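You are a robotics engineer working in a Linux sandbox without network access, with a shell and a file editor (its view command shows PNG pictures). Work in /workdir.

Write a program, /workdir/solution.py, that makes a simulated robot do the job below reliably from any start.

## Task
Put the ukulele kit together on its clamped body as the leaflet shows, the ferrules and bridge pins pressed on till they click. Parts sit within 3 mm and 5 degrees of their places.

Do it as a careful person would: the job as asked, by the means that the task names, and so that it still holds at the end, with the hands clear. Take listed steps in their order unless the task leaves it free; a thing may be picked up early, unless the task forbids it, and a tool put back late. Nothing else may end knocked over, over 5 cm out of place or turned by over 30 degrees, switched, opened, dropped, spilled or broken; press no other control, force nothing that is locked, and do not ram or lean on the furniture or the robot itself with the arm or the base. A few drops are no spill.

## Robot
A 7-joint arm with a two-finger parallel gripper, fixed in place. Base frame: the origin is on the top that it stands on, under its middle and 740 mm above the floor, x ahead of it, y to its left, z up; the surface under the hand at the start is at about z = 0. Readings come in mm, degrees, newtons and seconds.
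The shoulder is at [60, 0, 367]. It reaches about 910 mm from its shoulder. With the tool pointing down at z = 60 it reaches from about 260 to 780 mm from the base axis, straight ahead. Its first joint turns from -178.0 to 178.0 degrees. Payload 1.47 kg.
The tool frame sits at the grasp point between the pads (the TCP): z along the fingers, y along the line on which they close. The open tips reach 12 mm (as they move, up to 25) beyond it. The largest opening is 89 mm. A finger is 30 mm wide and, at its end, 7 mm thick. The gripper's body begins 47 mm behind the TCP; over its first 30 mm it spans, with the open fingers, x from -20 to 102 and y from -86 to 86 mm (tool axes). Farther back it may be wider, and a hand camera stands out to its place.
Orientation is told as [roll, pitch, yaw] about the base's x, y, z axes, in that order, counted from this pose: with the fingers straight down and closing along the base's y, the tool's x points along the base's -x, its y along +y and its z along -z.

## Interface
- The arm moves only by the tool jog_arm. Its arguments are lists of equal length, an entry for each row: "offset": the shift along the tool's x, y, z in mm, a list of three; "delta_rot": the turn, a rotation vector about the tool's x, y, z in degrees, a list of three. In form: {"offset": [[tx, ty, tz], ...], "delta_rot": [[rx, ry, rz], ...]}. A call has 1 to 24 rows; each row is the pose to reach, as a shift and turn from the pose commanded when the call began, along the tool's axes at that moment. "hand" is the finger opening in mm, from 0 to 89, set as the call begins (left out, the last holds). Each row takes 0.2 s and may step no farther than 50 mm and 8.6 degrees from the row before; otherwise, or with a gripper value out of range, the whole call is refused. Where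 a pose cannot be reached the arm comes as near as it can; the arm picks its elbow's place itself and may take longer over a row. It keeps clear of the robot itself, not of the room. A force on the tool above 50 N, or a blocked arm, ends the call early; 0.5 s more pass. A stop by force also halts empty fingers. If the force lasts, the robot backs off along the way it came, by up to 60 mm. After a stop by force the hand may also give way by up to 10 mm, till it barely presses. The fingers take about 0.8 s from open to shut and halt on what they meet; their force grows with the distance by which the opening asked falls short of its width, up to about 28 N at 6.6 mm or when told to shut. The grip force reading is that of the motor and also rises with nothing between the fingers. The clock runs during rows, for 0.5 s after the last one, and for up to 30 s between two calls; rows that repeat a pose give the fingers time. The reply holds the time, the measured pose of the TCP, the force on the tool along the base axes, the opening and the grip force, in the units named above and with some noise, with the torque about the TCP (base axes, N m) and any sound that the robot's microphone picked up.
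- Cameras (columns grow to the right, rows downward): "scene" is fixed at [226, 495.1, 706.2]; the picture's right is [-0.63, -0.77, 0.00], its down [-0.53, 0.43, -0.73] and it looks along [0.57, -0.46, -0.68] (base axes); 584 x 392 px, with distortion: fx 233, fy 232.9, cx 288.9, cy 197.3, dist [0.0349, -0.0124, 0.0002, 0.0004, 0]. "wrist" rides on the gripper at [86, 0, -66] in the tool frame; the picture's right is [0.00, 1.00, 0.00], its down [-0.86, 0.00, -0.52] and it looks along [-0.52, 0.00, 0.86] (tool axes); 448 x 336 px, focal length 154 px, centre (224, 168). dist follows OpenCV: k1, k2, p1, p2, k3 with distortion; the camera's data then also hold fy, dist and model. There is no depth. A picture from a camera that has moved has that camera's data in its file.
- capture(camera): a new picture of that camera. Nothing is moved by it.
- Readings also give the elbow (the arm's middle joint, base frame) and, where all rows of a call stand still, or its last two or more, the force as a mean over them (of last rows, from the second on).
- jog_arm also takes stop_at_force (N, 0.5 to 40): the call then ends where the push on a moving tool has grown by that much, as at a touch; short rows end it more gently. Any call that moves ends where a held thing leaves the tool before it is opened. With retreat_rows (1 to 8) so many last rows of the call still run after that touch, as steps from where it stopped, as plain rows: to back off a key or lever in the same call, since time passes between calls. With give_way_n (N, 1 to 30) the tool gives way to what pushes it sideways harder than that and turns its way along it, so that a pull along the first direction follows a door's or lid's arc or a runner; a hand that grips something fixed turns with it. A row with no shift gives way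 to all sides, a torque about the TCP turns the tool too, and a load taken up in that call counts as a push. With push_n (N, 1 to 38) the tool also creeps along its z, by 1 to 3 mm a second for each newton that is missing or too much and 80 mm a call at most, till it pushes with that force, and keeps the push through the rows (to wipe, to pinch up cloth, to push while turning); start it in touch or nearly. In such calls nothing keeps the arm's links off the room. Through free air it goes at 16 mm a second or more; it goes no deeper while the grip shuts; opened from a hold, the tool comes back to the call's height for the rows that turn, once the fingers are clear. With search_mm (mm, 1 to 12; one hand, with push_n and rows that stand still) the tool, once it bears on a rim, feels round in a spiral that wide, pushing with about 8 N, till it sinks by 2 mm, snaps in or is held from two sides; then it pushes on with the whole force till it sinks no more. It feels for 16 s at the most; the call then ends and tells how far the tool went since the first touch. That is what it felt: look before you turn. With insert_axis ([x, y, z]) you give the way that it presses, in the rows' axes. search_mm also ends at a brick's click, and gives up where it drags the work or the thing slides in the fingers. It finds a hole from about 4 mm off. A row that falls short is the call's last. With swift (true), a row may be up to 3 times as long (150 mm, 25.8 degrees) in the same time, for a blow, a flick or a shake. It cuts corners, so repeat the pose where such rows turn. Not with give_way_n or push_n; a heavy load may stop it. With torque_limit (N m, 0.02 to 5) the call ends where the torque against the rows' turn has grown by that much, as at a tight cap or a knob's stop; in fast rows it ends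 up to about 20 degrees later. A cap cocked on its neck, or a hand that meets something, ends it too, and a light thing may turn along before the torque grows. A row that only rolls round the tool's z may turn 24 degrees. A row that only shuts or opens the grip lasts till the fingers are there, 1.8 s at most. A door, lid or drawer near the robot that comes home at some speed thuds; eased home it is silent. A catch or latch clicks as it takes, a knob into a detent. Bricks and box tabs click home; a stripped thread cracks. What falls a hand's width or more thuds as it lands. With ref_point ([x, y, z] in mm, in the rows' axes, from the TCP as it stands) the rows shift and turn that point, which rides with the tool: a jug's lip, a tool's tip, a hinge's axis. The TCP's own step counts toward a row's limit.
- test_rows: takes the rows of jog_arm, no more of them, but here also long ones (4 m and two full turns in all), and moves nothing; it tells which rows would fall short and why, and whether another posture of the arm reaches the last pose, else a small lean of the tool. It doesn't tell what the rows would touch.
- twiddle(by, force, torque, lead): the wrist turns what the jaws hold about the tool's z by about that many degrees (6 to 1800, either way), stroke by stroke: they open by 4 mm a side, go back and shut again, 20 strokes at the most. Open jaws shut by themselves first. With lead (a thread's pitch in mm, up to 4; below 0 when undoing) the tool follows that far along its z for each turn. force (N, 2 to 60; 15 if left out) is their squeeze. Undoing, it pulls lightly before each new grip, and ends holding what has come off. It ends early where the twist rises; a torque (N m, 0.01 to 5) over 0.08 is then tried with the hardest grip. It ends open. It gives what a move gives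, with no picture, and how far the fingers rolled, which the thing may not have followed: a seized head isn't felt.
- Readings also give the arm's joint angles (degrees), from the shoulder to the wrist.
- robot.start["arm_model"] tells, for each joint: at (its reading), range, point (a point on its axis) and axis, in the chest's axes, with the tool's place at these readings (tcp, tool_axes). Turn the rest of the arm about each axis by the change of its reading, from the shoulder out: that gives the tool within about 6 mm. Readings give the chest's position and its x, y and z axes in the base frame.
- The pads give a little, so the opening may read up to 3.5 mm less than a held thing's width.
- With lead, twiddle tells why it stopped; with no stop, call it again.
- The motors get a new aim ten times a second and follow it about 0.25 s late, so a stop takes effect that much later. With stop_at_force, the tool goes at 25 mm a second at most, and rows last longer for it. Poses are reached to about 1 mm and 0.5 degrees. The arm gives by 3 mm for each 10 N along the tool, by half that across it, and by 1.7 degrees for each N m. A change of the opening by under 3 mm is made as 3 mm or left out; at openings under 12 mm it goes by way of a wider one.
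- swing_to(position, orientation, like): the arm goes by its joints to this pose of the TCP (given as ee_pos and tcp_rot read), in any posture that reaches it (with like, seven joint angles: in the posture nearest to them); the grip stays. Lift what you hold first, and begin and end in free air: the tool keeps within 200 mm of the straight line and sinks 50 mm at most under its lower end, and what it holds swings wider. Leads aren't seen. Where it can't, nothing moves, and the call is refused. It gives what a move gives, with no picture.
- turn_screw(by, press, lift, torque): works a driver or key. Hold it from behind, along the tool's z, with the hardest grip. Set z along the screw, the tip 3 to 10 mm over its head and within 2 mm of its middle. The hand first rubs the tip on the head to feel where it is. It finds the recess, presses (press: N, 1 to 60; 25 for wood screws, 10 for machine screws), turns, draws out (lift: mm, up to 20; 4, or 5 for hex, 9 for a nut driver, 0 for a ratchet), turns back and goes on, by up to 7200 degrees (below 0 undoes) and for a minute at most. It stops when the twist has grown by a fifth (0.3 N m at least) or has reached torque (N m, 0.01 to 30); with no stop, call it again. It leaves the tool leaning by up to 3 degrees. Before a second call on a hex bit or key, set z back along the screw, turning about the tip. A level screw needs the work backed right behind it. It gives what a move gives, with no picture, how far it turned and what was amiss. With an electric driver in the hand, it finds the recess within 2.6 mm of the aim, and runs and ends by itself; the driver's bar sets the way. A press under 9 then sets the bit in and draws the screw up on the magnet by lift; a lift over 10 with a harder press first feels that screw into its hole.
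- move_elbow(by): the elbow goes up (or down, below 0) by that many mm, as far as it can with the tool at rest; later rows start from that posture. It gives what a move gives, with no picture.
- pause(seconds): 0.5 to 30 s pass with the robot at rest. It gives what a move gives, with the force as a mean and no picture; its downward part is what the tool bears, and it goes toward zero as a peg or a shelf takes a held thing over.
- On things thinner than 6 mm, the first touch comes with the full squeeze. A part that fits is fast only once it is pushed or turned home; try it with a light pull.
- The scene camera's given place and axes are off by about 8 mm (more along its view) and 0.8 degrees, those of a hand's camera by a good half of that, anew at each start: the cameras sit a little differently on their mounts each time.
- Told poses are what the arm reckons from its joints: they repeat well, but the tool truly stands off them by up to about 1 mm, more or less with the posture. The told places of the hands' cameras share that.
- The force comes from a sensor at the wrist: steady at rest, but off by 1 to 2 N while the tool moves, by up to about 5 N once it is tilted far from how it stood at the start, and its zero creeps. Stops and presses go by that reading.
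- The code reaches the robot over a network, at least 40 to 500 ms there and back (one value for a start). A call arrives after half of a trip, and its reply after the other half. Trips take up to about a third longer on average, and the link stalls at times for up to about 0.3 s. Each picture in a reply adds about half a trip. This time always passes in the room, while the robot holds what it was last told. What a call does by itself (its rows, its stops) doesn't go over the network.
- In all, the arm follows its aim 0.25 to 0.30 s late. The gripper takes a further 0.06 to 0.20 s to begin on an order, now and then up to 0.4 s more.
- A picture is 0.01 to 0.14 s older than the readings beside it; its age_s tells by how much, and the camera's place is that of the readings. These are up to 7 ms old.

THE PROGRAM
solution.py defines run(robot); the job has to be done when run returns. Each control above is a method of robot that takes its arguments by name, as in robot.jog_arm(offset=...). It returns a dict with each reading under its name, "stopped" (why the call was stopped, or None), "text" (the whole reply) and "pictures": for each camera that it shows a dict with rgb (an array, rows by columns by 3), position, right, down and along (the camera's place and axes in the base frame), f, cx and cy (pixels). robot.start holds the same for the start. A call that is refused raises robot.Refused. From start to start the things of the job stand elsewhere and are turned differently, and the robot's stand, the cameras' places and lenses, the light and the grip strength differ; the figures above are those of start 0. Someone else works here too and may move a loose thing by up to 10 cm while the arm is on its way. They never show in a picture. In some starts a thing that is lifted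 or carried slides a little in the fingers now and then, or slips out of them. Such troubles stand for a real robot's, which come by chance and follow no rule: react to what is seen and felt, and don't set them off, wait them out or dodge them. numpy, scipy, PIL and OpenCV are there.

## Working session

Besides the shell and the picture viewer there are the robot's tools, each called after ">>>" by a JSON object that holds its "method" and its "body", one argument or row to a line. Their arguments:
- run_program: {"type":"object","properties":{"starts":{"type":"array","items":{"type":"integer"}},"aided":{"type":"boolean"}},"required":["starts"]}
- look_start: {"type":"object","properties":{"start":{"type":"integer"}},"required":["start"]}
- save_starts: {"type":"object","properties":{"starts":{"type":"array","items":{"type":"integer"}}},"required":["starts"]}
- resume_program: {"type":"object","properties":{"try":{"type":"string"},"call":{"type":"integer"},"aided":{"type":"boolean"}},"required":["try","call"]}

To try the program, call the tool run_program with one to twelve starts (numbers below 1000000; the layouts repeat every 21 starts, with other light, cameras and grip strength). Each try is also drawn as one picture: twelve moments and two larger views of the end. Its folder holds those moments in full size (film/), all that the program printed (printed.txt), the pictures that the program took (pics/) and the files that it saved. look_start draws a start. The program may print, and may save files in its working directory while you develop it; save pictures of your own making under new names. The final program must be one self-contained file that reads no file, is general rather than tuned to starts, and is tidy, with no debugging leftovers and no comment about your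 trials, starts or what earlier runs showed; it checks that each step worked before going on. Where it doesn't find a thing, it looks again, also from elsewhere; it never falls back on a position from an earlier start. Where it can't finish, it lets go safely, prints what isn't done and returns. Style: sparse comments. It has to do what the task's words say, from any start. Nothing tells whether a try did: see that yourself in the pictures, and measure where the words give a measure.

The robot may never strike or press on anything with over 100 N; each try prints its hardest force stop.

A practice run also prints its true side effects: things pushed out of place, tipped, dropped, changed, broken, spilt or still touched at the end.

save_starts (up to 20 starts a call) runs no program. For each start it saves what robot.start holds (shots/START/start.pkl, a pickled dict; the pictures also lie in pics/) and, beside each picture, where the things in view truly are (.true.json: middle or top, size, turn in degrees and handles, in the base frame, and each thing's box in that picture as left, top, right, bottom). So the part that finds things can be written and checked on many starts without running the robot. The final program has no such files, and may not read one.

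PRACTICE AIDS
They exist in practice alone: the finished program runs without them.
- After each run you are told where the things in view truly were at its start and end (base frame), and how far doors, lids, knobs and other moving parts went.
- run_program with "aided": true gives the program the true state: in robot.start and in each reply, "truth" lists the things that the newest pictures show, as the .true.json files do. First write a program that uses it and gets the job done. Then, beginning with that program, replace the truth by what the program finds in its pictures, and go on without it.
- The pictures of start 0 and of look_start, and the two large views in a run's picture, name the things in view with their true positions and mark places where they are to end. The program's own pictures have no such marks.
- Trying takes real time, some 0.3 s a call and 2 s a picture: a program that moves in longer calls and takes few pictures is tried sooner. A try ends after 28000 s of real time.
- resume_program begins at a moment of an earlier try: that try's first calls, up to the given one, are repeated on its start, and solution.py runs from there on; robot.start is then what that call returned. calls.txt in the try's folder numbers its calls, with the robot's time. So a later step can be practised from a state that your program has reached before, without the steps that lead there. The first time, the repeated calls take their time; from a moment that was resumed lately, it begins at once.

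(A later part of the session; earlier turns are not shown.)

```bash
cd /workdir; cat src/p2_kit.py src/p2b_steps.py
```

```text
# ---------------------------------------------------------------- edge models of the kit

EITHER, DARKER, LIGHTER = 0, 1, -1
# An edge sample lies between a face and a wall. It shows where just one of them is turned to the
# camera; a rim shows whenever its face does. A radius makes it the flank of a cylinder.
EDGE = np.dtype([("point", float, 3), ("along", float, 3), ("face", float, 3), ("wall", float, 3),
                 ("beyond", int), ("rim", bool), ("radius", float)])


def edges(point, along, wall, face=Z, beyond=EITHER, rim=False, radius=0.0):
    out = np.zeros(len(point), EDGE)
    for name, value in zip(EDGE.names, (point, along, face, wall, beyond, rim, radius)):
        out[name] = value
    return out


def join(*groups):
    return np.concatenate(groups)


def mirrored(*groups):
    half = join(*groups)
    other = half.copy()
    for name in ("point", "along", "face", "wall"):
        other[name][:, 1] *= -1
    return join(half, other)


def placed(pose, group):
    out = group.copy()
    out["point"] = apply(pose, group["point"])
    for name in ("along", "face", "wall"):
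        out[name] = group[name] @ pose[:3, :3].T
    return out


def line(a, b, step):
    a, b = np.array(a, float), np.array(b, float)
    length = np.linalg.norm(b - a)
    end = min(0.3, 1.5 / length)
    return a + np.outer(np.linspace(end, 1 - end, max(2, int(length / step))), b - a)


def path(corners, z=0.0, step=3.0, **kind):
    """Level edges with the part on their left."""
    out = []
    for a, b in zip(corners, corners[1:]):
        along = unit(np.array([b[0] - a[0], b[1] - a[1], 0.0]))
        out.append(edges(line((*a, z), (*b, z), step), along, np.cross(along, Z), **kind))
    return join(*out)


def oblong(x0, x1, half):
    return [(x0, -half), (x1, -half), (x1, half), (x0, half), (x0, -half)]


def disc(radius, count=24):
    angle = np.linspace(0, 2 * np.pi, count + 1)
    return radius * np.c_[np.cos(angle), np.sin(angle)]


def ring(x, y, z, radius, count, inward=False, **kind):
    out = np.c_[disc(1, count)[:-1], np.zeros(count)]
    return edges(out * radius + (x, y, z), np.cross(Z, out), -out if inward else out, **kind)


def hole(x, y, z, radius, count=12):
    return ring(x, y, z, radius, count, inward=True, beyond=DARKER, rim=True)


def flanks(x, y, heights, radius, **kind):
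    points = [(x, y, z) for z in heights]
    return join(*(edges(points, Z, X, radius=side * radius, **kind) for side in (1, -1)))


def peg(x, y, heights, radius, count=12, **kind):
    low, high = heights
    return join(ring(x, y, high, radius, count, **kind), ring(x, y, low, radius, count, face=-Z, **kind),
                flanks(x, y, np.linspace(low, high, 6)[1:-1], radius, **kind))


def lathe(profile, count=16):
    """The outline of a turned part; its (radius, z) profile runs from the top down."""
    profile = np.array(profile, float)
    normals = unit(np.diff(profile, axis=0))[:, ::-1] * (-1, 1)
    out = np.c_[disc(1, count)[:-1], np.zeros(count)]
    groups = [edges(out * r + Z * z, np.cross(Z, out), out * b[0] + Z * b[1], face=out * a[0] + Z * a[1])
              for (r, z), a, b in zip(profile[1:-1], normals, normals[1:])]
    for a, b, normal in zip(profile, profile[1:], normals):
        if normal[0] > 0.95:
            groups += [flanks(0, 0, [z], r) for r, z in np.linspace(a, b, int((a[1] - b[1]) / 1.5) + 2)[1:-1]]
    return join(*groups)


def block(half_x, half_y, height, step, **kind):
    corners = oblong(-half_x, half_x, half_y)
    uprights = [edges(line((x, y, 0), (x, y, -height), step), Z, np.sign(y) * Y, face=np.sign(x) * X, **kind)
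                for x, y in corners[:4]]
    return join(path(corners, 0, step, **kind), path(corners, -height, step, face=-Z, **kind), *uprights)


def slab(half_x, half_y, height):
    """A block of bone. At rest its top is lit better than its walls."""
    return join(block(half_x, half_y, height, 1.5), path(oblong(-half_x, half_x, half_y), 0, 1.5, beyond=DARKER, rim=True))


def body_outline():
    """Half of the soundboard's outline, from the tail to the mortise."""
    angles = [0, 8, 16, 25, 33, 41, 50, 60, 72, 85, 100, 115, 128, 138, 146, 153, 160, 167, 174, 180]
    radii = [117.4, 118.2, 119.9, 121.8, 121.5, 118.1, 110.0, 97.7, 79.8, 64.0, 55.6, 56.9, 68.3, 91.9,
             109.1, 117.2, 120.0, 120.1, 119.4, 118.9]
    angle = np.arange(0.5, 174, 1.5)
    radius = CubicSpline(angles, radii, bc_type="clamped")(angle)
    return np.c_[47 + radius * np.cos(np.radians(angle)), radius * np.sin(np.radians(angle))]


def both_sides(half):
    return np.r_[half, np.array(half)[::-1] * (1, -1)]


def body_edges():
    points = np.pad(body_outline(), ((0, 0), (0, 1)))
    along = unit(np.gradient(points, axis=0))
    return mirrored(edges(points, along, np.cross(along, Z), beyond=DARKER, rim=True))


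def stud(x, y, heights):
    return box((x - 2.5, x + 2.5), (y - 2.5, y + 2.5), heights)


def body_boxes():
    corners = body_outline()[np.r_[0:115:7, 115]]
    boxes = [box((-71, 163), (-18, 18), (-66, 0)), box((-62, 155), (-49, 49), (-66, 0)),
             box((68, 140), (-66, 66), (-66, 0)), *(stud(107.1, y, (0, 6)) for y in (34, -34))]
    for side, (a, b) in itertools.product((1, -1), zip(corners, corners[1:])):
        frame = at(a[0], side * a[1], 0, side * np.degrees(np.arctan2(*(b - a)[::-1])))
        boxes.append(box((0, np.linalg.norm(b - a)), (-side, side * 30), (-66, 0), frame))
    return boxes


# ---------------------------------------------------------------- the parts

# The pads meet the part at x, y and reach depth below its top. The camera is on the side of yaw, and the
# pads' middle lies aside of the part in that direction. A lean tips the camera up. If leans are
# given, the part is taken at the first; at a second it is let go, so that it tips over.
Grip = namedtuple("Grip", "x y depth yaw width aside cost leans", defaults=(0, 0, None))
# outline is the footprint for the coarse search and lies_at the height of the origin in the kit.
# The part is the same again after a turn of symmetry. Spare grips only serve to move it to a better place.
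Part = namedtuple("Part", "name edges outline tone lies_at boxes symmetry grips spare", defaults=(360, (), ()))
ALL_ROUND = range(0, 360, 30)


def both_ways(x, y, depth, yaw, width, cost=0):
    return [Grip(x, y, depth, yaw + half, width, 0, cost) for half in (0, 180)]


MORTISE = mirrored(path([(-72.5, 7.42), (-55.02, 11.46), (-55.02, 0)], step=2, beyond=DARKER, rim=True))
SOUND_HOLE = hole(0, 0, 0, 22.9, 40)
BODY_DOWELS = join(*(flanks(107.1, y, np.arange(1, 6, 0.7), 2.5) for y in (34, -34)))
BODY = Part("body", join(body_edges(), MORTISE, SOUND_HOLE), both_sides(body_outline()), "spruce", 65.7, body_boxes())
JIG = [box((-70, 177), (-91, 91), (-66, -56.7)), box((-375, -70), (-40, 40), (-66, -56.7)),
       box((4, 39), (-88, 88), (-66, -25.4)), box((-372, -350), (-32, 32), (-66, -18))]

POSTS = [(x, y) for x in (-263.6, -221.5) for y in (17.1, -17.1)]
NECK_DOWELS = (-26.3, -126.3)
HEAD_TOP, POST_TOP = -7.0, 8.2
HEAD_HALF = [(-185, 19), (-197.3, 28), (-287.5, 31), (-296.5, 23), (-296.5, 0)]
HEAD = join(mirrored(path(HEAD_HALF, HEAD_TOP, 2.5)),
            *(ring(x, y, POST_TOP, 2.25, 10, beyond=DARKER, rim=True) for x, y in POSTS))
SHAFT = join(mirrored(path([(0, 21.5), (-178, 17.4)])),
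             *(peg(x, 0, (0, 3), 2.45, 16, beyond=DARKER) for x in NECK_DOWELS))
HEEL = mirrored(path([(17, 0), (17, 11), (0, 7), (0, 21.5)], step=2))
NECK = Part("neck", join(HEAD, SHAFT, HEEL), both_sides([(17, 11), (0, 7), (0, 21.5), (-178, 17.4)] + HEAD_HALF),
            "mahogany", 46.1,
            [box((0, 17), (-11, 11), (-40, 0)), box((-30, 0), (-21, 21), (-40, 0)),
             box((-185, -30), (-19, 19), (-20, 0)), box((-297, -185), (-30, 30), (-20, HEAD_TOP)),
             *(box((x - 4, x + 13), (y * 1.7, y * 2.97), (-25.5, -18)) for x, y in POSTS),
             *(stud(x, y, (HEAD_TOP, POST_TOP)) for x, y in POSTS), *(stud(x, 0, (0, 3)) for x in NECK_DOWELS)],
            360, [Grip(-105, 0, 12, 0, 38.7), Grip(-105, 0, 12, 180, 38.7, cost=6)])
NECK_PINCH = both_ways(-150, 0, 10, 0, 36)

BOARD_CORNERS = [(-104.5, -17.5), (104.5, -22.4), (104.5, 22.4), (-104.5, 17.5), (-104.5, -17.5)]
BOARD_HOLES = join(hole(-58.6, 0, 0, 2.65, 16), hole(41.4, 0, 0, 2.65, 16))
FRETS = join(*(path([(x + 0.7 * side, -15 * side), (x + 0.7 * side, 15 * side)], 0.9, 6, beyond=DARKER, rim=True)
               for x in 240.5 - 345 * 2 ** (-np.arange(1, 16) / 12) for side in (1, -1)))
BOARD_BLANK = join(path(BOARD_CORNERS), BOARD_HOLES)
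FRETBOARD = Part("fretboard", join(BOARD_BLANK, FRETS), BOARD_CORNERS, "rosewood", 16.6,
                 [box((-104, 104), (-21, 21), (-4.5, 0))], 360, both_ways(-8.6, 0, 5.1, 0, 40),
                 both_ways(-55, 0, 5.1, 0, 37.5) + both_ways(55, 0, 5.1, 0, 42.5))

PIN_HOLES = [(7.0, y) for y in (21, 7, -7, -21)]
SLOT = path(oblong(-9.35, -5.6, 27.5)[::-1], step=2.5, beyond=DARKER, rim=True)
BRIDGE_BLANK = join(path(oblong(-15, 15, 42)), hole(0, 34, 0, 2.77), hole(0, -34, 0, 2.77),
                    *(hole(x, y, 0, 2.2, 10) for x, y in PIN_HOLES))
BRIDGE = Part("bridge", join(BRIDGE_BLANK, SLOT), oblong(-15, 15, 42), "rosewood", 9.0,
              [box((-15, 15), (-42, 42), (-9, 0))], 360, both_ways(0, 0, 7.5, 90, 29.5) + both_ways(0, 0, 7.5, 0, 84, 3),
              both_ways(0, 36, 8, 90, 29.5) + both_ways(0, -36, 8, 90, 29.5))

ROSETTE = Part("rosette", join(ring(0, 0, 0, 26.85, 60), ring(0, 0, -5, 26.85, 60, face=-Z)), disc(27), "maple",
               11.6, [box((-25, 25), (-10, 10), (-11.6, 0), at(yaw=yaw)) for yaw in range(0, 180, 45)],
               30, both_ways(0, 0, 5.2, 0, 53.8))
ROSETTE_BACK = join(ring(0, 0, 0, 21.1, 50, rim=True), ring(0, 0, -6.6, 26.85, 60, rim=True),
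                    ring(0, 0, -11.6, 26.85, 60, face=-Z))

NUT = Part("nut", slab(2.95, 17.45, 10.2), oblong(-2.95, 2.95, 17.45), "bone", 10.2,
           [box((-3, 3), (-17.5, 17.5), (-10.2, 0))], 180, both_ways(0, 0, 5.2, 90, 5.9),
           both_ways(0, 12, 6, 90, 5.9) + both_ways(0, 0, 6, 0, 34.9))
SADDLE = Part("saddle", slab(1.5, 26.9, 12), oblong(-1.5, 1.5, 26.9), "bone", 12.0,
              [box((-1.5, 1.5), (-27, 27), (-12, 0))], 180,
              [Grip(0, 0, 6.3, 0, 53.8, -7), Grip(0, 0, 6.3, 180, 53.8, 7), *both_ways(0, 0, 6.3, 0, 53.8, 2)],
              both_ways(0, 0, 7, 90, 3) + both_ways(0, 23, 6, 90, 3))
FERRULE_SHELL = join(lathe([(0, 0), (5.3, 0), (5.95, -1.2), (5.95, -7.5)], 20), lathe([(6.8, -8), (6.8, -9), (0, -9)], 20))
FERRULE = Part("ferrule", join(FERRULE_SHELL, hole(0, 0, 0, 3, 16)), disc(6.3), "brass", 9.0,
               [box((-6.2, 6.2), (-6.2, 6.2), (-9, 0))], 15, [Grip(0, 0, 6.8, yaw, 13.2) for yaw in ALL_ROUND])
PIN = Part("bridge pin", join(lathe([(0, 0), (2.9, 0), (4, -1.5), (4, -9)]), hole(0, 0, 0, 1.5, 8),
                              lathe([(2, -13), (2, -17.3), (1.4, -18.3), (0, -18.3)])),
           disc(4.15), "bone", 18.5, [box((-4, 4), (-4, 4), (-9.5, 0)), box((-1.5, 1.5), (-1.5, 1.5), (-18.5, -9.5))],
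           15, [Grip(0, 0, 7, 90, 8.3, -8), Grip(0, 0, 7, 270, 8.3, 8)])

INSET = path(oblong(46, 108, 36), 3.3, beyond=LIGHTER)
HOLDER = Part("parts holder", join(path(oblong(-114, 114, 42)), INSET), oblong(-114, 114, 42), "beech", 13.0,
              [box((-114, 114), (-42, 42), (-13, 0)), box((46, 108), (-36, 36), (0, 3.3))])
IN_HOLDER = {"ferrule": [at(x, y, 9.1) for x in (-18, 18) for y in (20, -20)],
             "bridge pin": [at(x, y, 10.3) for x in (-58, -94) for y in (20, -20)],
             "nut": [at(58, 0, 10.2)], "saddle": [at(96, 0, 12)]}
SHEET = at(z=2) @ turn(X * 60.3)
LEAFLET = Part("leaflet", placed(SHEET, path([(-210, 200), (-210, 0), (210, 0), (210, 200)], step=8, beyond=DARKER)),
               [(-210, 0), (210, 0), (210, 30), (-210, 30)], "bone", 0, [box((-211, 211), (-2, 303), (-150, 0), SHEET)])
# The neck and the fretboard lie on rests, which stay behind.
RESTS = {"neck": [box((-305, 22), (-25, 25), (-46, -40)), box((-305, -255), (-25, 25), (-40, -18))],
         "fretboard": [box((-75, 75), (-16, 16), (-16.6, -4.6))]}


def middle_of(part):
    return np.r_[(np.min(part.outline, 0) + np.max(part.outline, 0)) / 2, 0]


def length_of(part):
    return np.ptp(part.outline, axis=0).max()


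def depth_of(part):
    return max(np.abs(b.pose[2, :3]) @ b.half - b.pose[2, 3] for b in part.boxes)


def side_lie(part):
    """The upright part's frame as seen from the fallen one's, whose x runs from its top to its foot."""
    return at(-depth_of(part) / 2, 0, -np.max(part.outline, 0)[0]) @ turn(Y * -90)


def fallen(part, grips):
    thickness, width = np.ptp(part.outline, axis=0)
    height, boxes = depth_of(part), moved(side_lie(part), part.boxes)
    spare = both_ways(boxes[0].pose[0, 3], 0, thickness - 0.4, 0, width)
    if thickness > 4:
        spare += both_ways(0, 0, thickness - 0.4, 90, height, 1)
    if abs(width - height) < 4:
        spare += [Grip(0, 0, thickness - 0.4, yaw, (width + height) / 2, 0, 4) for yaw in ALL_ROUND if yaw % 90]
    outline = oblong(-height / 2, height / 2, width / 2)
    if part.symmetry == 180:
        return Part(part.name, slab(height / 2, width / 2, thickness), outline, part.tone, thickness, boxes, 180, grips, spare)
    return Part(part.name, placed(side_lie(part), part.edges), outline, part.tone, thickness, boxes, 360, grips, spare)


def corner_grips(x, depth, width):
    return [Grip(x, 0, depth, 0, width, 15, cost, (lean,)) for cost, lean in ((-8, 52), (-5, 46), (-2, 40))]


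FALLEN = {lie.name: lie for lie in (
    fallen(FERRULE._replace(edges=FERRULE_SHELL),
           [Grip(0, 0, 11.8, 180, 13.2, -3, 0, (-16, 34)), Grip(0, 0, 11.8, 0, 13.2, 5, 1, (20, -30))]),
    fallen(PIN, [Grip(-6, 0, 7.9, 180, 8.3, 11.75)]),
    fallen(NUT, corner_grips(-2.6, 5.7, 34.9)),
    fallen(SADDLE, corner_grips(-3, 2.9, 53.8)))}
# A fallen pin swings upright about this point between the pads, while its shank bears on the body's side.
PIN_PIVOT, PIN_CONTACT = np.array([-6.25, 0, -4.15]), np.array([15, 0, 1])


def inverted(part, grips):
    over = at(z=-depth_of(part)) @ turn(X * 180)
    return part._replace(edges=placed(over, part.edges), boxes=moved(over, part.boxes), grips=grips,
                         spare=[grips[0]._replace(aside=0, leans=None)])


UPSIDE_DOWN = {lie.name: lie for lie in (
    inverted(FERRULE._replace(edges=join(FERRULE_SHELL, ring(0, 0, -9, 3, 16, inward=True, face=-Z, beyond=DARKER, rim=True))),
             [Grip(0, 0, 8.3, 0, 13.2, -6, 0, (-28, 38))]),
    inverted(PIN, [Grip(0, 0, 16, 0, 8.3, 8, 0, (0, 40))]))}


def overturned(part, underside, grips):
    spare = [grip._replace(depth=grips[0].depth) for grip in (*part.grips, *part.spare)]
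    return part._replace(edges=underside, grips=grips, spare=spare)


# These are taken by one end, swung past the upright and let go, so that they tip over onto their other face.
FACE_DOWN = {lie.name: lie for lie in (
    overturned(FRETBOARD, BOARD_BLANK, [Grip(98, 0, 4.6, 0, 44.6, -11, 0, (-22, 80))]),
    overturned(BRIDGE, BRIDGE_BLANK, [Grip(0, y, 8, yaw, 29.5, -10, 0, (-28, 78)) for y, yaw in ((36, 90), (-36, 270))]),
    overturned(ROSETTE._replace(symmetry=15), ROSETTE_BACK, [Grip(0, 0, 11, 0, 53.8, -11, 0, (-33, 65))]))}


# The bridge can also land on a long edge. It is tipped over in the same way.
ON_EDGE = Part("bridge", block(4.5, 42, 30, 2.5), oblong(-4.5, 4.5, 42), "rosewood", 30,
               [box((-4.5, 4.5), (-42, 42), (-30, 0))], 180, [Grip(0, 0, 14, 0, 84, 0, 0, (-12, 35))],
               [Grip(0, y, 14, 90, 9) for y in (0, 30, -30)])


def any_grips(part):
    """Grips that will do to move the part to a better place."""
    plain = [] if part is FALLEN.get(part.name) else [grip for grip in part.grips if not grip.leans]
    return [grip._replace(aside=aside, cost=grip.cost + (aside / 10) ** 4)
            for grip in [*plain[:2 if part.symmetry < 30 else None], *part.spare] for aside in (0, 11, -11, 14, -14)]


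def body_rims():
    """Frames on the soundboard's edge where it bulges most, with x pointing outwards."""
    points = body_outline()
    along = np.gradient(points, axis=0)
    rims = [(*points[k], np.degrees(np.arctan2(-along[k, 0], along[k, 1]))) for k in np.r_[2:43:4, 90:103:4]]
    return [at(x, side * y, 0, side * yaw) for x, y, yaw in rims for side in (1, -1)]


def tool_for(grip, lean=0.0):
    """The tool's pose in the part's frame, and how far the pads' lower corner lies below the pinch."""
    tool = at(yaw=grip.yaw + 180) @ turn(Y * lean) @ DOWN
    tip = tip_depth(grip.width)
    along = -grip.aside if grip.aside else -np.clip(0.8 * lean, -10, 10)
    tool[:3, 3] = np.array([grip.x, grip.y, 0]) - apply(tool, (along, 0, tip))
    overhang = -apply(tool, [(15, 0, tip), (-15, 0, tip)])[:, 2].min()
    return at(z=overhang - grip.depth) @ tool, overhang


# ---------------------------------------------------------------- the leaflet's steps

# The seat is told in the frame of the base, where the socket's edges show it. The part meets the base
# at entry above the seat, and is in once it is below loose. peek is the tool's shift that bares the
# socket, and rim the one that puts the part beside it. With presses the fingertips push it home.
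Step = namedtuple("Step", "name part base seat socket entry loose peek rim presses clicks", defaults=(False,))
NECK_SEAT = at(-72.6)


def leaflet():
    steps = [Step("neck", NECK, "body", NECK_SEAT, BODY.edges, 40, 6, (40, 55), None, both_ways(-4, 0, 0, 0, 0))]
    for k, (x, y) in enumerate(POSTS):
        steps.append(Step(f"ferrule {k + 1}", FERRULE, "neck", at(x, y, HEAD_TOP + 9), HEAD, POST_TOP - HEAD_TOP, 7,
                          (-60, 0), (0, 5), [Grip(0, 0, 0, yaw, 9) for yaw in ALL_ROUND], True))
    steps += [
        Step("fretboard", FRETBOARD, "neck", at(-67.7, 0, 4.5), NECK.edges, 4, 2.2, (0, 50), None,
             both_ways(-8.6, 0, -0.6, 0, 0)),
        Step("nut", NUT, "fretboard", at(-107.7, 0, 5.7), FRETBOARD.edges, 4.5, 2.8, (-60, 0), (0, 5),
             both_ways(0, 0, 0, 90, 0)),
        Step("rosette", ROSETTE, "body", at(0, 0, 5), BODY.edges, 6.6, 3.2, (-70, 0), (0, 5), both_ways(0, 0, 0, 0, 0)),
        Step("bridge", BRIDGE, "body", at(107.1, 0, 9), join(BODY.edges, BODY_DOWELS), 8, 3, (0, 40), None,
             both_ways(0, 0, 0, 90, 0))]
    for k, (x, y) in enumerate(PIN_HOLES):
        steps.append(Step(f"bridge pin {k + 1}", PIN, "bridge", at(x, y, 9.5), BRIDGE.edges, 9, 7.3, (-60, 0), (0, 5),
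                          [grip._replace(depth=0, width=0) for grip in PIN.grips], True))
    steps.append(Step("saddle", SADDLE, "bridge", at(-7.47, 0, 6.5), BRIDGE.edges, 5.5, 3.7, (-60, 0), (6, 0),
                      both_ways(-2, 0, 0, 90, 0)))
    return steps
```

```bash
cd /workdir; cat src/p4_arm.py
```

```text
# ---------------------------------------------------------------- moving

SHOULDER = np.array([60.0, 0.0, 367.0])
OWN_BOXES = [box((-140, 137), (-130, 221), (80, 100)), box((-100, 100), (-100, 100), (0, 80)),
             box((10, 110), (-50, 50), (100, 430)), box((-135, -65), (135, 205), (100, 1200))]
KEEP_OUT = grown(OWN_BOXES[:1], 3) + OWN_BOXES[1:]
WRIST_BOXES = [box((-34, 34), (-54, 54), (-160, -77)), box((-57, -34), (-20, 20), (-125, -88)),
               box((-15, 15), (-15, 15), (-27, 1), at(86.4, 0, -66.3) @ turn(Y * -31)),
               box((34, 85), (-6, 6), (-115, -80)), box((-42, 42), (-42, 42), (-280, -160))]


def cloud(boxes, step=14.0):
    """Points on the boxes' surfaces."""
    out = []
    for b in boxes:
        axes = [np.linspace(-1, 1, int(min(2 * h / step, 12)) + 2) for h in b.half]
        grid = np.stack(np.meshgrid(*axes), -1).reshape(-1, 3)
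        out.append(apply(b.pose, grid[np.abs(grid).max(1) == 1] * b.half))
    return np.concatenate(out)


@functools.cache
def hand_cloud(opening):
    palm, *fingers = hand_boxes(opening)
    return np.r_[cloud(fingers, 9), cloud([palm] + WRIST_BOXES, 30)]


def polar(pose, near=180.0):
    """Bearing, radius, height, yaw counted from the bearing, and lean of a tool pose."""
    dx, dy, _ = pose[:3, 3] - SHOULDER
    bearing, yaw = np.degrees(np.arctan2(dy, dx)), yaw_of(pose @ DOWN)
    lean = rotvec_of(at(yaw=-yaw) @ pose @ DOWN)
    return np.array([bearing, np.hypot(dx, dy), pose[2, 3], near + wrap(yaw - bearing - near), *lean[:2]])


def unpolar(p):
    return at(*SHOULDER[:2], 0, p[0]) @ at(p[1], 0, p[2], p[3]) @ turn([p[4], p[5], 0]) @ DOWN


def strain(pose):
    """0 for a comfortable tool pose, more towards the limits of the elbow-up arm, infinite beyond them."""
    x, y, z = pose[:3, 3] - 247 * pose[:3, 2] - SHOULDER
    radius = math.hypot(x, y)
    stretch = math.hypot(radius - 76, z)
    if stretch > 637 or radius < 168 or stretch < 140:
        return np.inf
    upper = math.atan2(z, radius - 76) + math.acos(min((298 ** 2 + stretch ** 2 - 351 ** 2) / (596 * stretch), 1))
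    forearm = math.atan2(z - 298 * math.sin(upper), radius - 76 - 298 * math.cos(upper)) - math.radians(12.7)
    # Seen along the tool, the elbow should lie towards the base, or else the wrist flips over.
    reach = 342 * math.cos(forearm) + 76
    bend = np.array([x * reach / radius, y * reach / radius, 342 * math.sin(forearm)]) @ pose[:3, :2]
    across = unit(np.array([-y, x, 0]) @ pose[:3, :2])
    outward = across[::-1] * (-1, 1)
    inward = bend @ outward
    roll = bend + max(40 - inward, 0) * outward
    last_joint = abs(math.degrees(math.atan2(roll[1], roll[0])))
    loads = [(stretch - 610) / 27, (205 - radius) / 37, (85 - inward) / 130]
    return np.inf if max(loads) > 1 else 3 * sum(max(load, 0) for load in loads) + 6 * ramp(last_joint, 135, 180) ** 1.5


def clearance(boxes, points, pose):
    world = apply(pose, points)
    middle = (world.min(0) + world.max(0)) / 2
    reach = np.linalg.norm(world - middle, axis=1).max() + 40
    near = [b for b in boxes if box_distance([b], middle[None])[0] < reach]
    return min(world[:, 2].min(), box_distance(near, world).min())


def straight(a, b, step=40.0):
    change = inv(a) @ b
    shift, rotvec = change[:3, 3], rotvec_of(change)
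    count = int(max(np.linalg.norm(shift) / step, np.linalg.norm(rotvec) / 8)) + 1
    return [a @ twist(np.r_[shift, rotvec] * k / count) for k in range(1, count + 1)]


def arcs(corners, step=42.0):
    """Rows along straight lines in polar space, which keep the last joint within its range."""
    rows = []
    for a, b in zip(corners, corners[1:]):
        d = b - a
        length = np.linalg.norm([np.radians(d[0]) * max(a[1], b[1]), d[1], d[2]])
        angle = max(abs(d[0] + d[3]) + np.hypot(d[4], d[5]), abs(d[0]))
        if length > 0.05 or angle > 0.05:
            count = int(max(length, angle * 5.25) / step) + 1
            rows += [unpolar(a + d * k / count) for k in range(1, count + 1)]
    return rows


class Arm:
    def __init__(self, robot):
        self.robot = robot
        self.reading = robot.start
        self.aim = self.pose
        self.correction = np.eye(4)
        self.mounts = [inv(self.pose) @ camera_pose(robot.start["pictures"]["wrist"])]
        self.clicks = 0
        self.grasp = None

    @property
    def pose(self):
        pose = at(*self.reading["ee_pos"])
        pose[:3, :3] = Rotation.from_euler("xyz", self.reading["tcp_rot"], degrees=True).as_matrix()
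        return pose @ DOWN

    @property
    def width(self):
        return self.reading["width"]

    @property
    def force(self):
        return np.array(self.reading["contact_force"])

    @property
    def told_mount(self):
        first = self.mounts[0]
        changes = [np.r_[m[:3, 3], rotvec_of(m)] for m in (inv(first) @ m for m in self.mounts)]
        return first @ twist(np.median(changes, axis=0))

    @property
    def mount(self):
        return self.told_mount @ self.correction

    def listen(self, reading):
        sounds = [line for line in reading.get("text", "").splitlines() if line.startswith("heard")]
        self.clicks += any("snap" in line or "click" in line for line in sounds)
        if sounds or reading.get("stopped") and "as was asked" not in reading["stopped"]: note("  !!", reading.get("time_s"), sounds, (reading.get("stopped") or "")[:70], reading.get("width"), reading.get("ee_pos"))  #DEV
        return reading

    def take(self, reading):
        self.reading = self.listen(reading)
        if reading["stopped"]:
            self.aim = self.pose
        if self.grasp and self.width < 0.6 * self.grasp:
            self.grasp = None
            raise Dropped("it slipped out of the fingers")

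    def arrived(self):
        distance, angle = gap(self.aim, self.pose)
        return distance < 3 and angle < 1.5

    def rows_for(self, poses):
        steps = [inv(self.aim) @ pose for pose in poses]
        return {"offset": [s[:3, 3].round(3).tolist() for s in steps],
                "delta_rot": [rotvec_of(s).round(4).tolist() for s in steps]}

    def send(self, poses, **options):
        try:
            reading = self.robot.jog_arm(**self.rows_for(poses), **options)
        except self.robot.Refused as refusal:
            raise Trouble(f"a move was refused: {refusal}")
        self.aim = poses[-1]
        self.take(reading)

    def jog(self, poses, **options):
        """Runs through the poses; False if the arm was stopped or fell short."""
        while poses:
            count = 20 if any(gap(self.aim, p)[1] > 160 for p in poses[:24]) else 24
            self.send(poses[:count], **options)
            poses = poses[count:]
            if self.reading["stopped"]:
                return False
            if not self.arrived():
                self.wait()
            if not self.arrived():
                note("  !! short", gap(self.aim, self.pose), self.reading["joint angles"], self.force)  #DEV
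                # Out of reach the robot forgets its aim; held back by something, it keeps it.
                if np.linalg.norm(self.force) < 7:
                    self.aim = self.pose
                return False
        return True

    def line(self, goal, step=40.0, **options):
        return self.jog(straight(self.aim, goal, step), **options)

    def shift(self, offset, step=40.0, **options):
        return self.line(at(*offset) @ self.aim, step, **options)

    def nudge(self, goal, step, **options):
        """Moves so that the measured pose, rather than the commanded one, comes to the goal."""
        return self.line(goal @ inv(self.pose) @ self.aim, step, **options)

    def touch(self, depth, force=3.0):
        """Goes down until the hand meets something; False if it does not."""
        self.shift((0, 0, -depth), 0.8, stop_at_force=force)
        return bool(self.reading["stopped"])

    def push(self, force, free):
        """Presses straight down with that force, or with 12 N after a click, lets off and tells how far it went.

        The arm yields outwards under load, so the aim leads inwards and follows what side force remains.
        """
        start, clicks, trim = self.pose, self.clicks, np.zeros(3)
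        inward = unit((SHOULDER - start[:3, 3]) * (1, 1, 0))
        first, sunk = self.aim, 0.0
        for _ in range(45):
            felt, travel = self.force - free, start[2, 3] - self.pose[2, 3]
            force = 12 if self.clicks > clicks else force
            if felt[2] > force or travel > 12 or self.reading["stopped"] and sunk:
                break
            sunk += np.clip(0.3 * (force + 1 - felt[2]), 0.6, 1.2 if felt[2] < 14 else 2)
            trim += np.clip(0.2 * felt * (1, 1, 0), -0.6, 0.6)
            lead = 0.53 * max(sunk - travel - 0.5, 0) * (felt[2] > 1.5)
            self.send([at(*(trim + lead * inward - sunk * Z)) @ first] * 3)
            note("    push", sunk, start[2, 3] - self.pose[2, 3], (self.pose - start)[:2, 3], self.force - free, self.width)  #DEV
        travel = start[2, 3] - self.pose[2, 3]
        self.line(at(z=0.3) @ self.pose, 3)
        return travel

    def slide(self, shift, free):
        """Makes the level shift with a light push downwards, following what gives way by up to 10 mm."""
        left, lowest = np.linalg.norm(shift), self.pose[2, 3] - 10
        for _ in range(30 + int(left / 3)):
            felt = self.force - free
            if left < 1 or np.hypot(*felt[:2]) > 12 or self.pose[2, 3] < lowest:
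                break
            step = min(4, left) * (felt[2] > 1.5)
            left -= step
            self.send([at(*(step * unit(shift) + np.clip(0.25 * (felt[2] - 4), -1.2, 1.2) * Z)) @ self.aim] * 3)
            note("    slide", left, self.pose[:3, 3], self.force - free)  #DEV

    def force_along(self, poses):
        """Runs through the poses against a resistance, with the aim leading by as much as the arm yields."""
        for pose in poses:
            for _ in range(3):
                self.send([at(*np.clip((self.aim - self.pose)[:3, 3], -7, 7)) @ pose] * 2)
                note("     ", (self.pose - pose)[:3, 3], self.force, self.width)  #DEV
                if np.linalg.norm((self.pose - pose)[:3, 3]) < 1.1:
                    break

    def wait(self, seconds=0.5):
        self.take(self.robot.pause(seconds=seconds))

    def fingers(self, opening):
        self.jog([self.aim] * 3, hand=float(opening))
        for _ in range(5):
            before = self.width
            self.wait()
            if abs(self.width - before) < 0.15:
                break

    def here(self):
        return polar(self.aim, 180 - self.reading["joint angles"][6] / 2)

    def verdict(self, poses):
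        try:
            return self.listen(self.robot.test_rows(**self.rows_for(poses)))["text"]
        except self.robot.Refused:
            return "every row is in reach"

    def can_follow(self, corners):
        poses = []
        for a, b in zip(corners, corners[1:]):
            count = int(max(abs(b[0] - a[0]) / 30, abs(b[0] + b[3] - a[0] - a[3]) / 60)) + 1
            poses += [unpolar(a + (b - a) * k / count) for k in range(1, count + 1)]
        return "every row is in reach" in self.verdict(poses[:24])

    def can_reach(self, poses, opening):
        """Whether some posture keeps the arm clear of the robot itself at each of the poses."""
        if min(box_distance(OWN_BOXES, apply(pose, hand_cloud(opening))).min() for pose in poses) > 40:
            return True
        if abs(self.width - opening) > 2:
            self.fingers(opening)
        return not any("no clear posture" in self.verdict([pose]) for pose in poses)

    def route(self, goal, boxes, points):
        """The lowest clear way to the goal, as polar corners."""
        a, b = self.here(), polar(goal)
        ends = [(pose, clearance(boxes, points, pose)) for pose in (self.aim, goal)]
        lowest = min((points @ pose[2, :3]).min() for pose in (self.aim, goal))
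        far = np.linalg.norm(self.aim[:2, 3] - goal[:2, 3]) > 110
        base = max(a[2], b[2], 85 - lowest if far else 0)
        best, least = (-np.inf, None), min(2, *(room - 5 for _, room in ends))

        def wanted(pose):
            """The room to keep: little straight above a tight end, and more away from it."""
            return min(15, *(room + 0.3 * (np.hypot(*(pose - end)[:2, 3]) + gap(pose, end)[1]) for end, room in ends))

        slants = (0, 20, 45, 90) if min(a[1], b[1]) < 280 else (0,)
        for rise, detour, slant in itertools.product((0, 25, 60, 110, 170), (None, (230, 660), (330, 330)), slants):
            high = [np.r_[p[0], p[1] + slant * (p[1] < 280), base + rise, p[3:]] for p in (a, b)]
            if detour:
                high[1:1] = [np.r_[p[0], np.clip(p[1], *detour), p[2:4], 0, 0] for p in high]
            corners, margin = [a, *high, b], 0
            strained = sum(strain(pose) == np.inf for pose in arcs(corners)[2:-2])
            for pose in arcs(corners, 60) + arcs(corners, 18):
                room = clearance(boxes, points, pose)
                margin = min(margin, room - wanted(pose))
                if room < least or margin - 3 * strained <= best[0]:
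                    break
            else:
                if margin > -1 and not strained:
                    return corners
                best = margin - 3 * strained, corners
        if best[1] is None:
            raise Unreachable("there is no clear way")
        return best[1]

    def travel(self, goal, boxes, points):
        shortfalls = 0
        for _ in range(7):
            rows = arcs(self.route(goal, boxes, points))
            start = polar(self.aim)[0]
            near = [*itertools.takewhile(lambda row: abs(polar(row)[0] - start) < 75, rows)]
            whole = len(near) == len(rows)
            arrived = self.jog(near + [goal] * 3 * whole)
            if self.reading["stopped"]:
                raise Trouble("the hand met something on its way")
            if abs(self.reading["joint angles"][2]) > 35:
                self.straighten(boxes, points)
            elif not arrived:
                shortfalls += 1
            if whole and gap(self.pose, goal)[0] < 3 + shortfalls:
                return
            if shortfalls == 3:
                break
            if shortfalls == 2 or abs(self.reading["joint angles"][2]) > 55:
                self.unwind()
        raise Unreachable("the arm could not get there")

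    def straighten(self, boxes, points):
        """Swings the elbow upright again, which drifts aside as the arm goes round."""
        start, joints = self.aim, self.reading["joint angles"]
        dip = 25 + 30 * ramp(abs(joints[2]), 45, 65)
        rise = next((z for z in (0, 20, 40, 70, 100) if clearance(boxes, points, at(z=z - dip) @ start) > 10), 130)
        if max(abs(joints[2]), abs(joints[4])) > 80:
            rise = max(rise, 400 - start[2, 3])
        self.shift((0, 0, rise))
        joints, (bearing, _, _, roll, _, _) = self.reading["joint angles"], self.here()
        like = [bearing, joints[1] * np.cos(np.radians(joints[2])), 0, joints[3], 0, joints[5], 180 - roll]
        if not self.swing(self.pose, like):
            self.take(self.robot.move_elbow(by=400))
        note("  straighten", rise, np.round(joints), np.round(self.reading["joint angles"]))  #DEV
        self.aim = self.pose
        self.jog(straight(self.aim, start) + [start] * 2)

    def unwind(self):
        """Rises clear of everything and swings into an easy posture."""
        bearing, radius, height, *_ = self.here()
        self.shift((0, 0, max(200 - height, 0)))
        self.line(unpolar([bearing, np.clip(radius, 330, 520), max(height, 360), *self.here()[3:]]))
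        if self.pose[2, 3] > 280:
            self.swing(unpolar([bearing, 400, 380, 180, 0, 0]), [bearing, -15, 0, 124, 0, 71, 0])
        note("  unwind", self.reading["joint angles"], self.pose[:3, 3])  #DEV

    def swing(self, pose, like):
        """Goes to the pose by the joints, into the posture nearest to the given one; False if it cannot."""
        angles = Rotation.from_matrix((pose @ DOWN)[:3, :3]).as_euler("xyz", degrees=True)
        try:
            self.take(self.robot.swing_to(position=pose[:3, 3].tolist(), orientation=angles.tolist(),
                                          like=[float(angle) for angle in like]))
        except self.robot.Refused:
            return False
        self.aim = self.pose
        return True

    def settle(self, goal, point=(0, 0, 0), within=0.25, hop=8.0):
        """Lands on the goal from above. The joints stick, so each correction needs a run-up."""
        aim = goal
        for _ in range(6):
            if not self.jog(straight(self.aim, at(z=hop) @ aim) + straight(at(z=hop) @ aim, aim, 4) + [aim] * 2):
                return False
            miss = apply(goal, point) - apply(self.pose, point)
            spin = wrap(yaw_of(goal @ DOWN) - yaw_of(self.pose @ DOWN))
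            if np.hypot(*miss[:2]) <= within and abs(miss[2]) < 0.7 and abs(spin) < 0.35:
                break
            centre = apply(aim, point)
            aim = at(*(centre + 0.8 * miss), spin * (abs(spin) > 0.25)) @ at(*-centre) @ aim
        return True

    def look(self):
        view = View(self.listen(self.robot.capture(camera="wrist"))["pictures"]["wrist"], self.correction)
        self.mounts.append(inv(self.pose) @ view.told)
        view.tool = view.told @ inv(self.told_mount)
        view.hand = view.blockers = moved(view.tool, grown(hand_boxes(self.width), 0.8))
        return view
```

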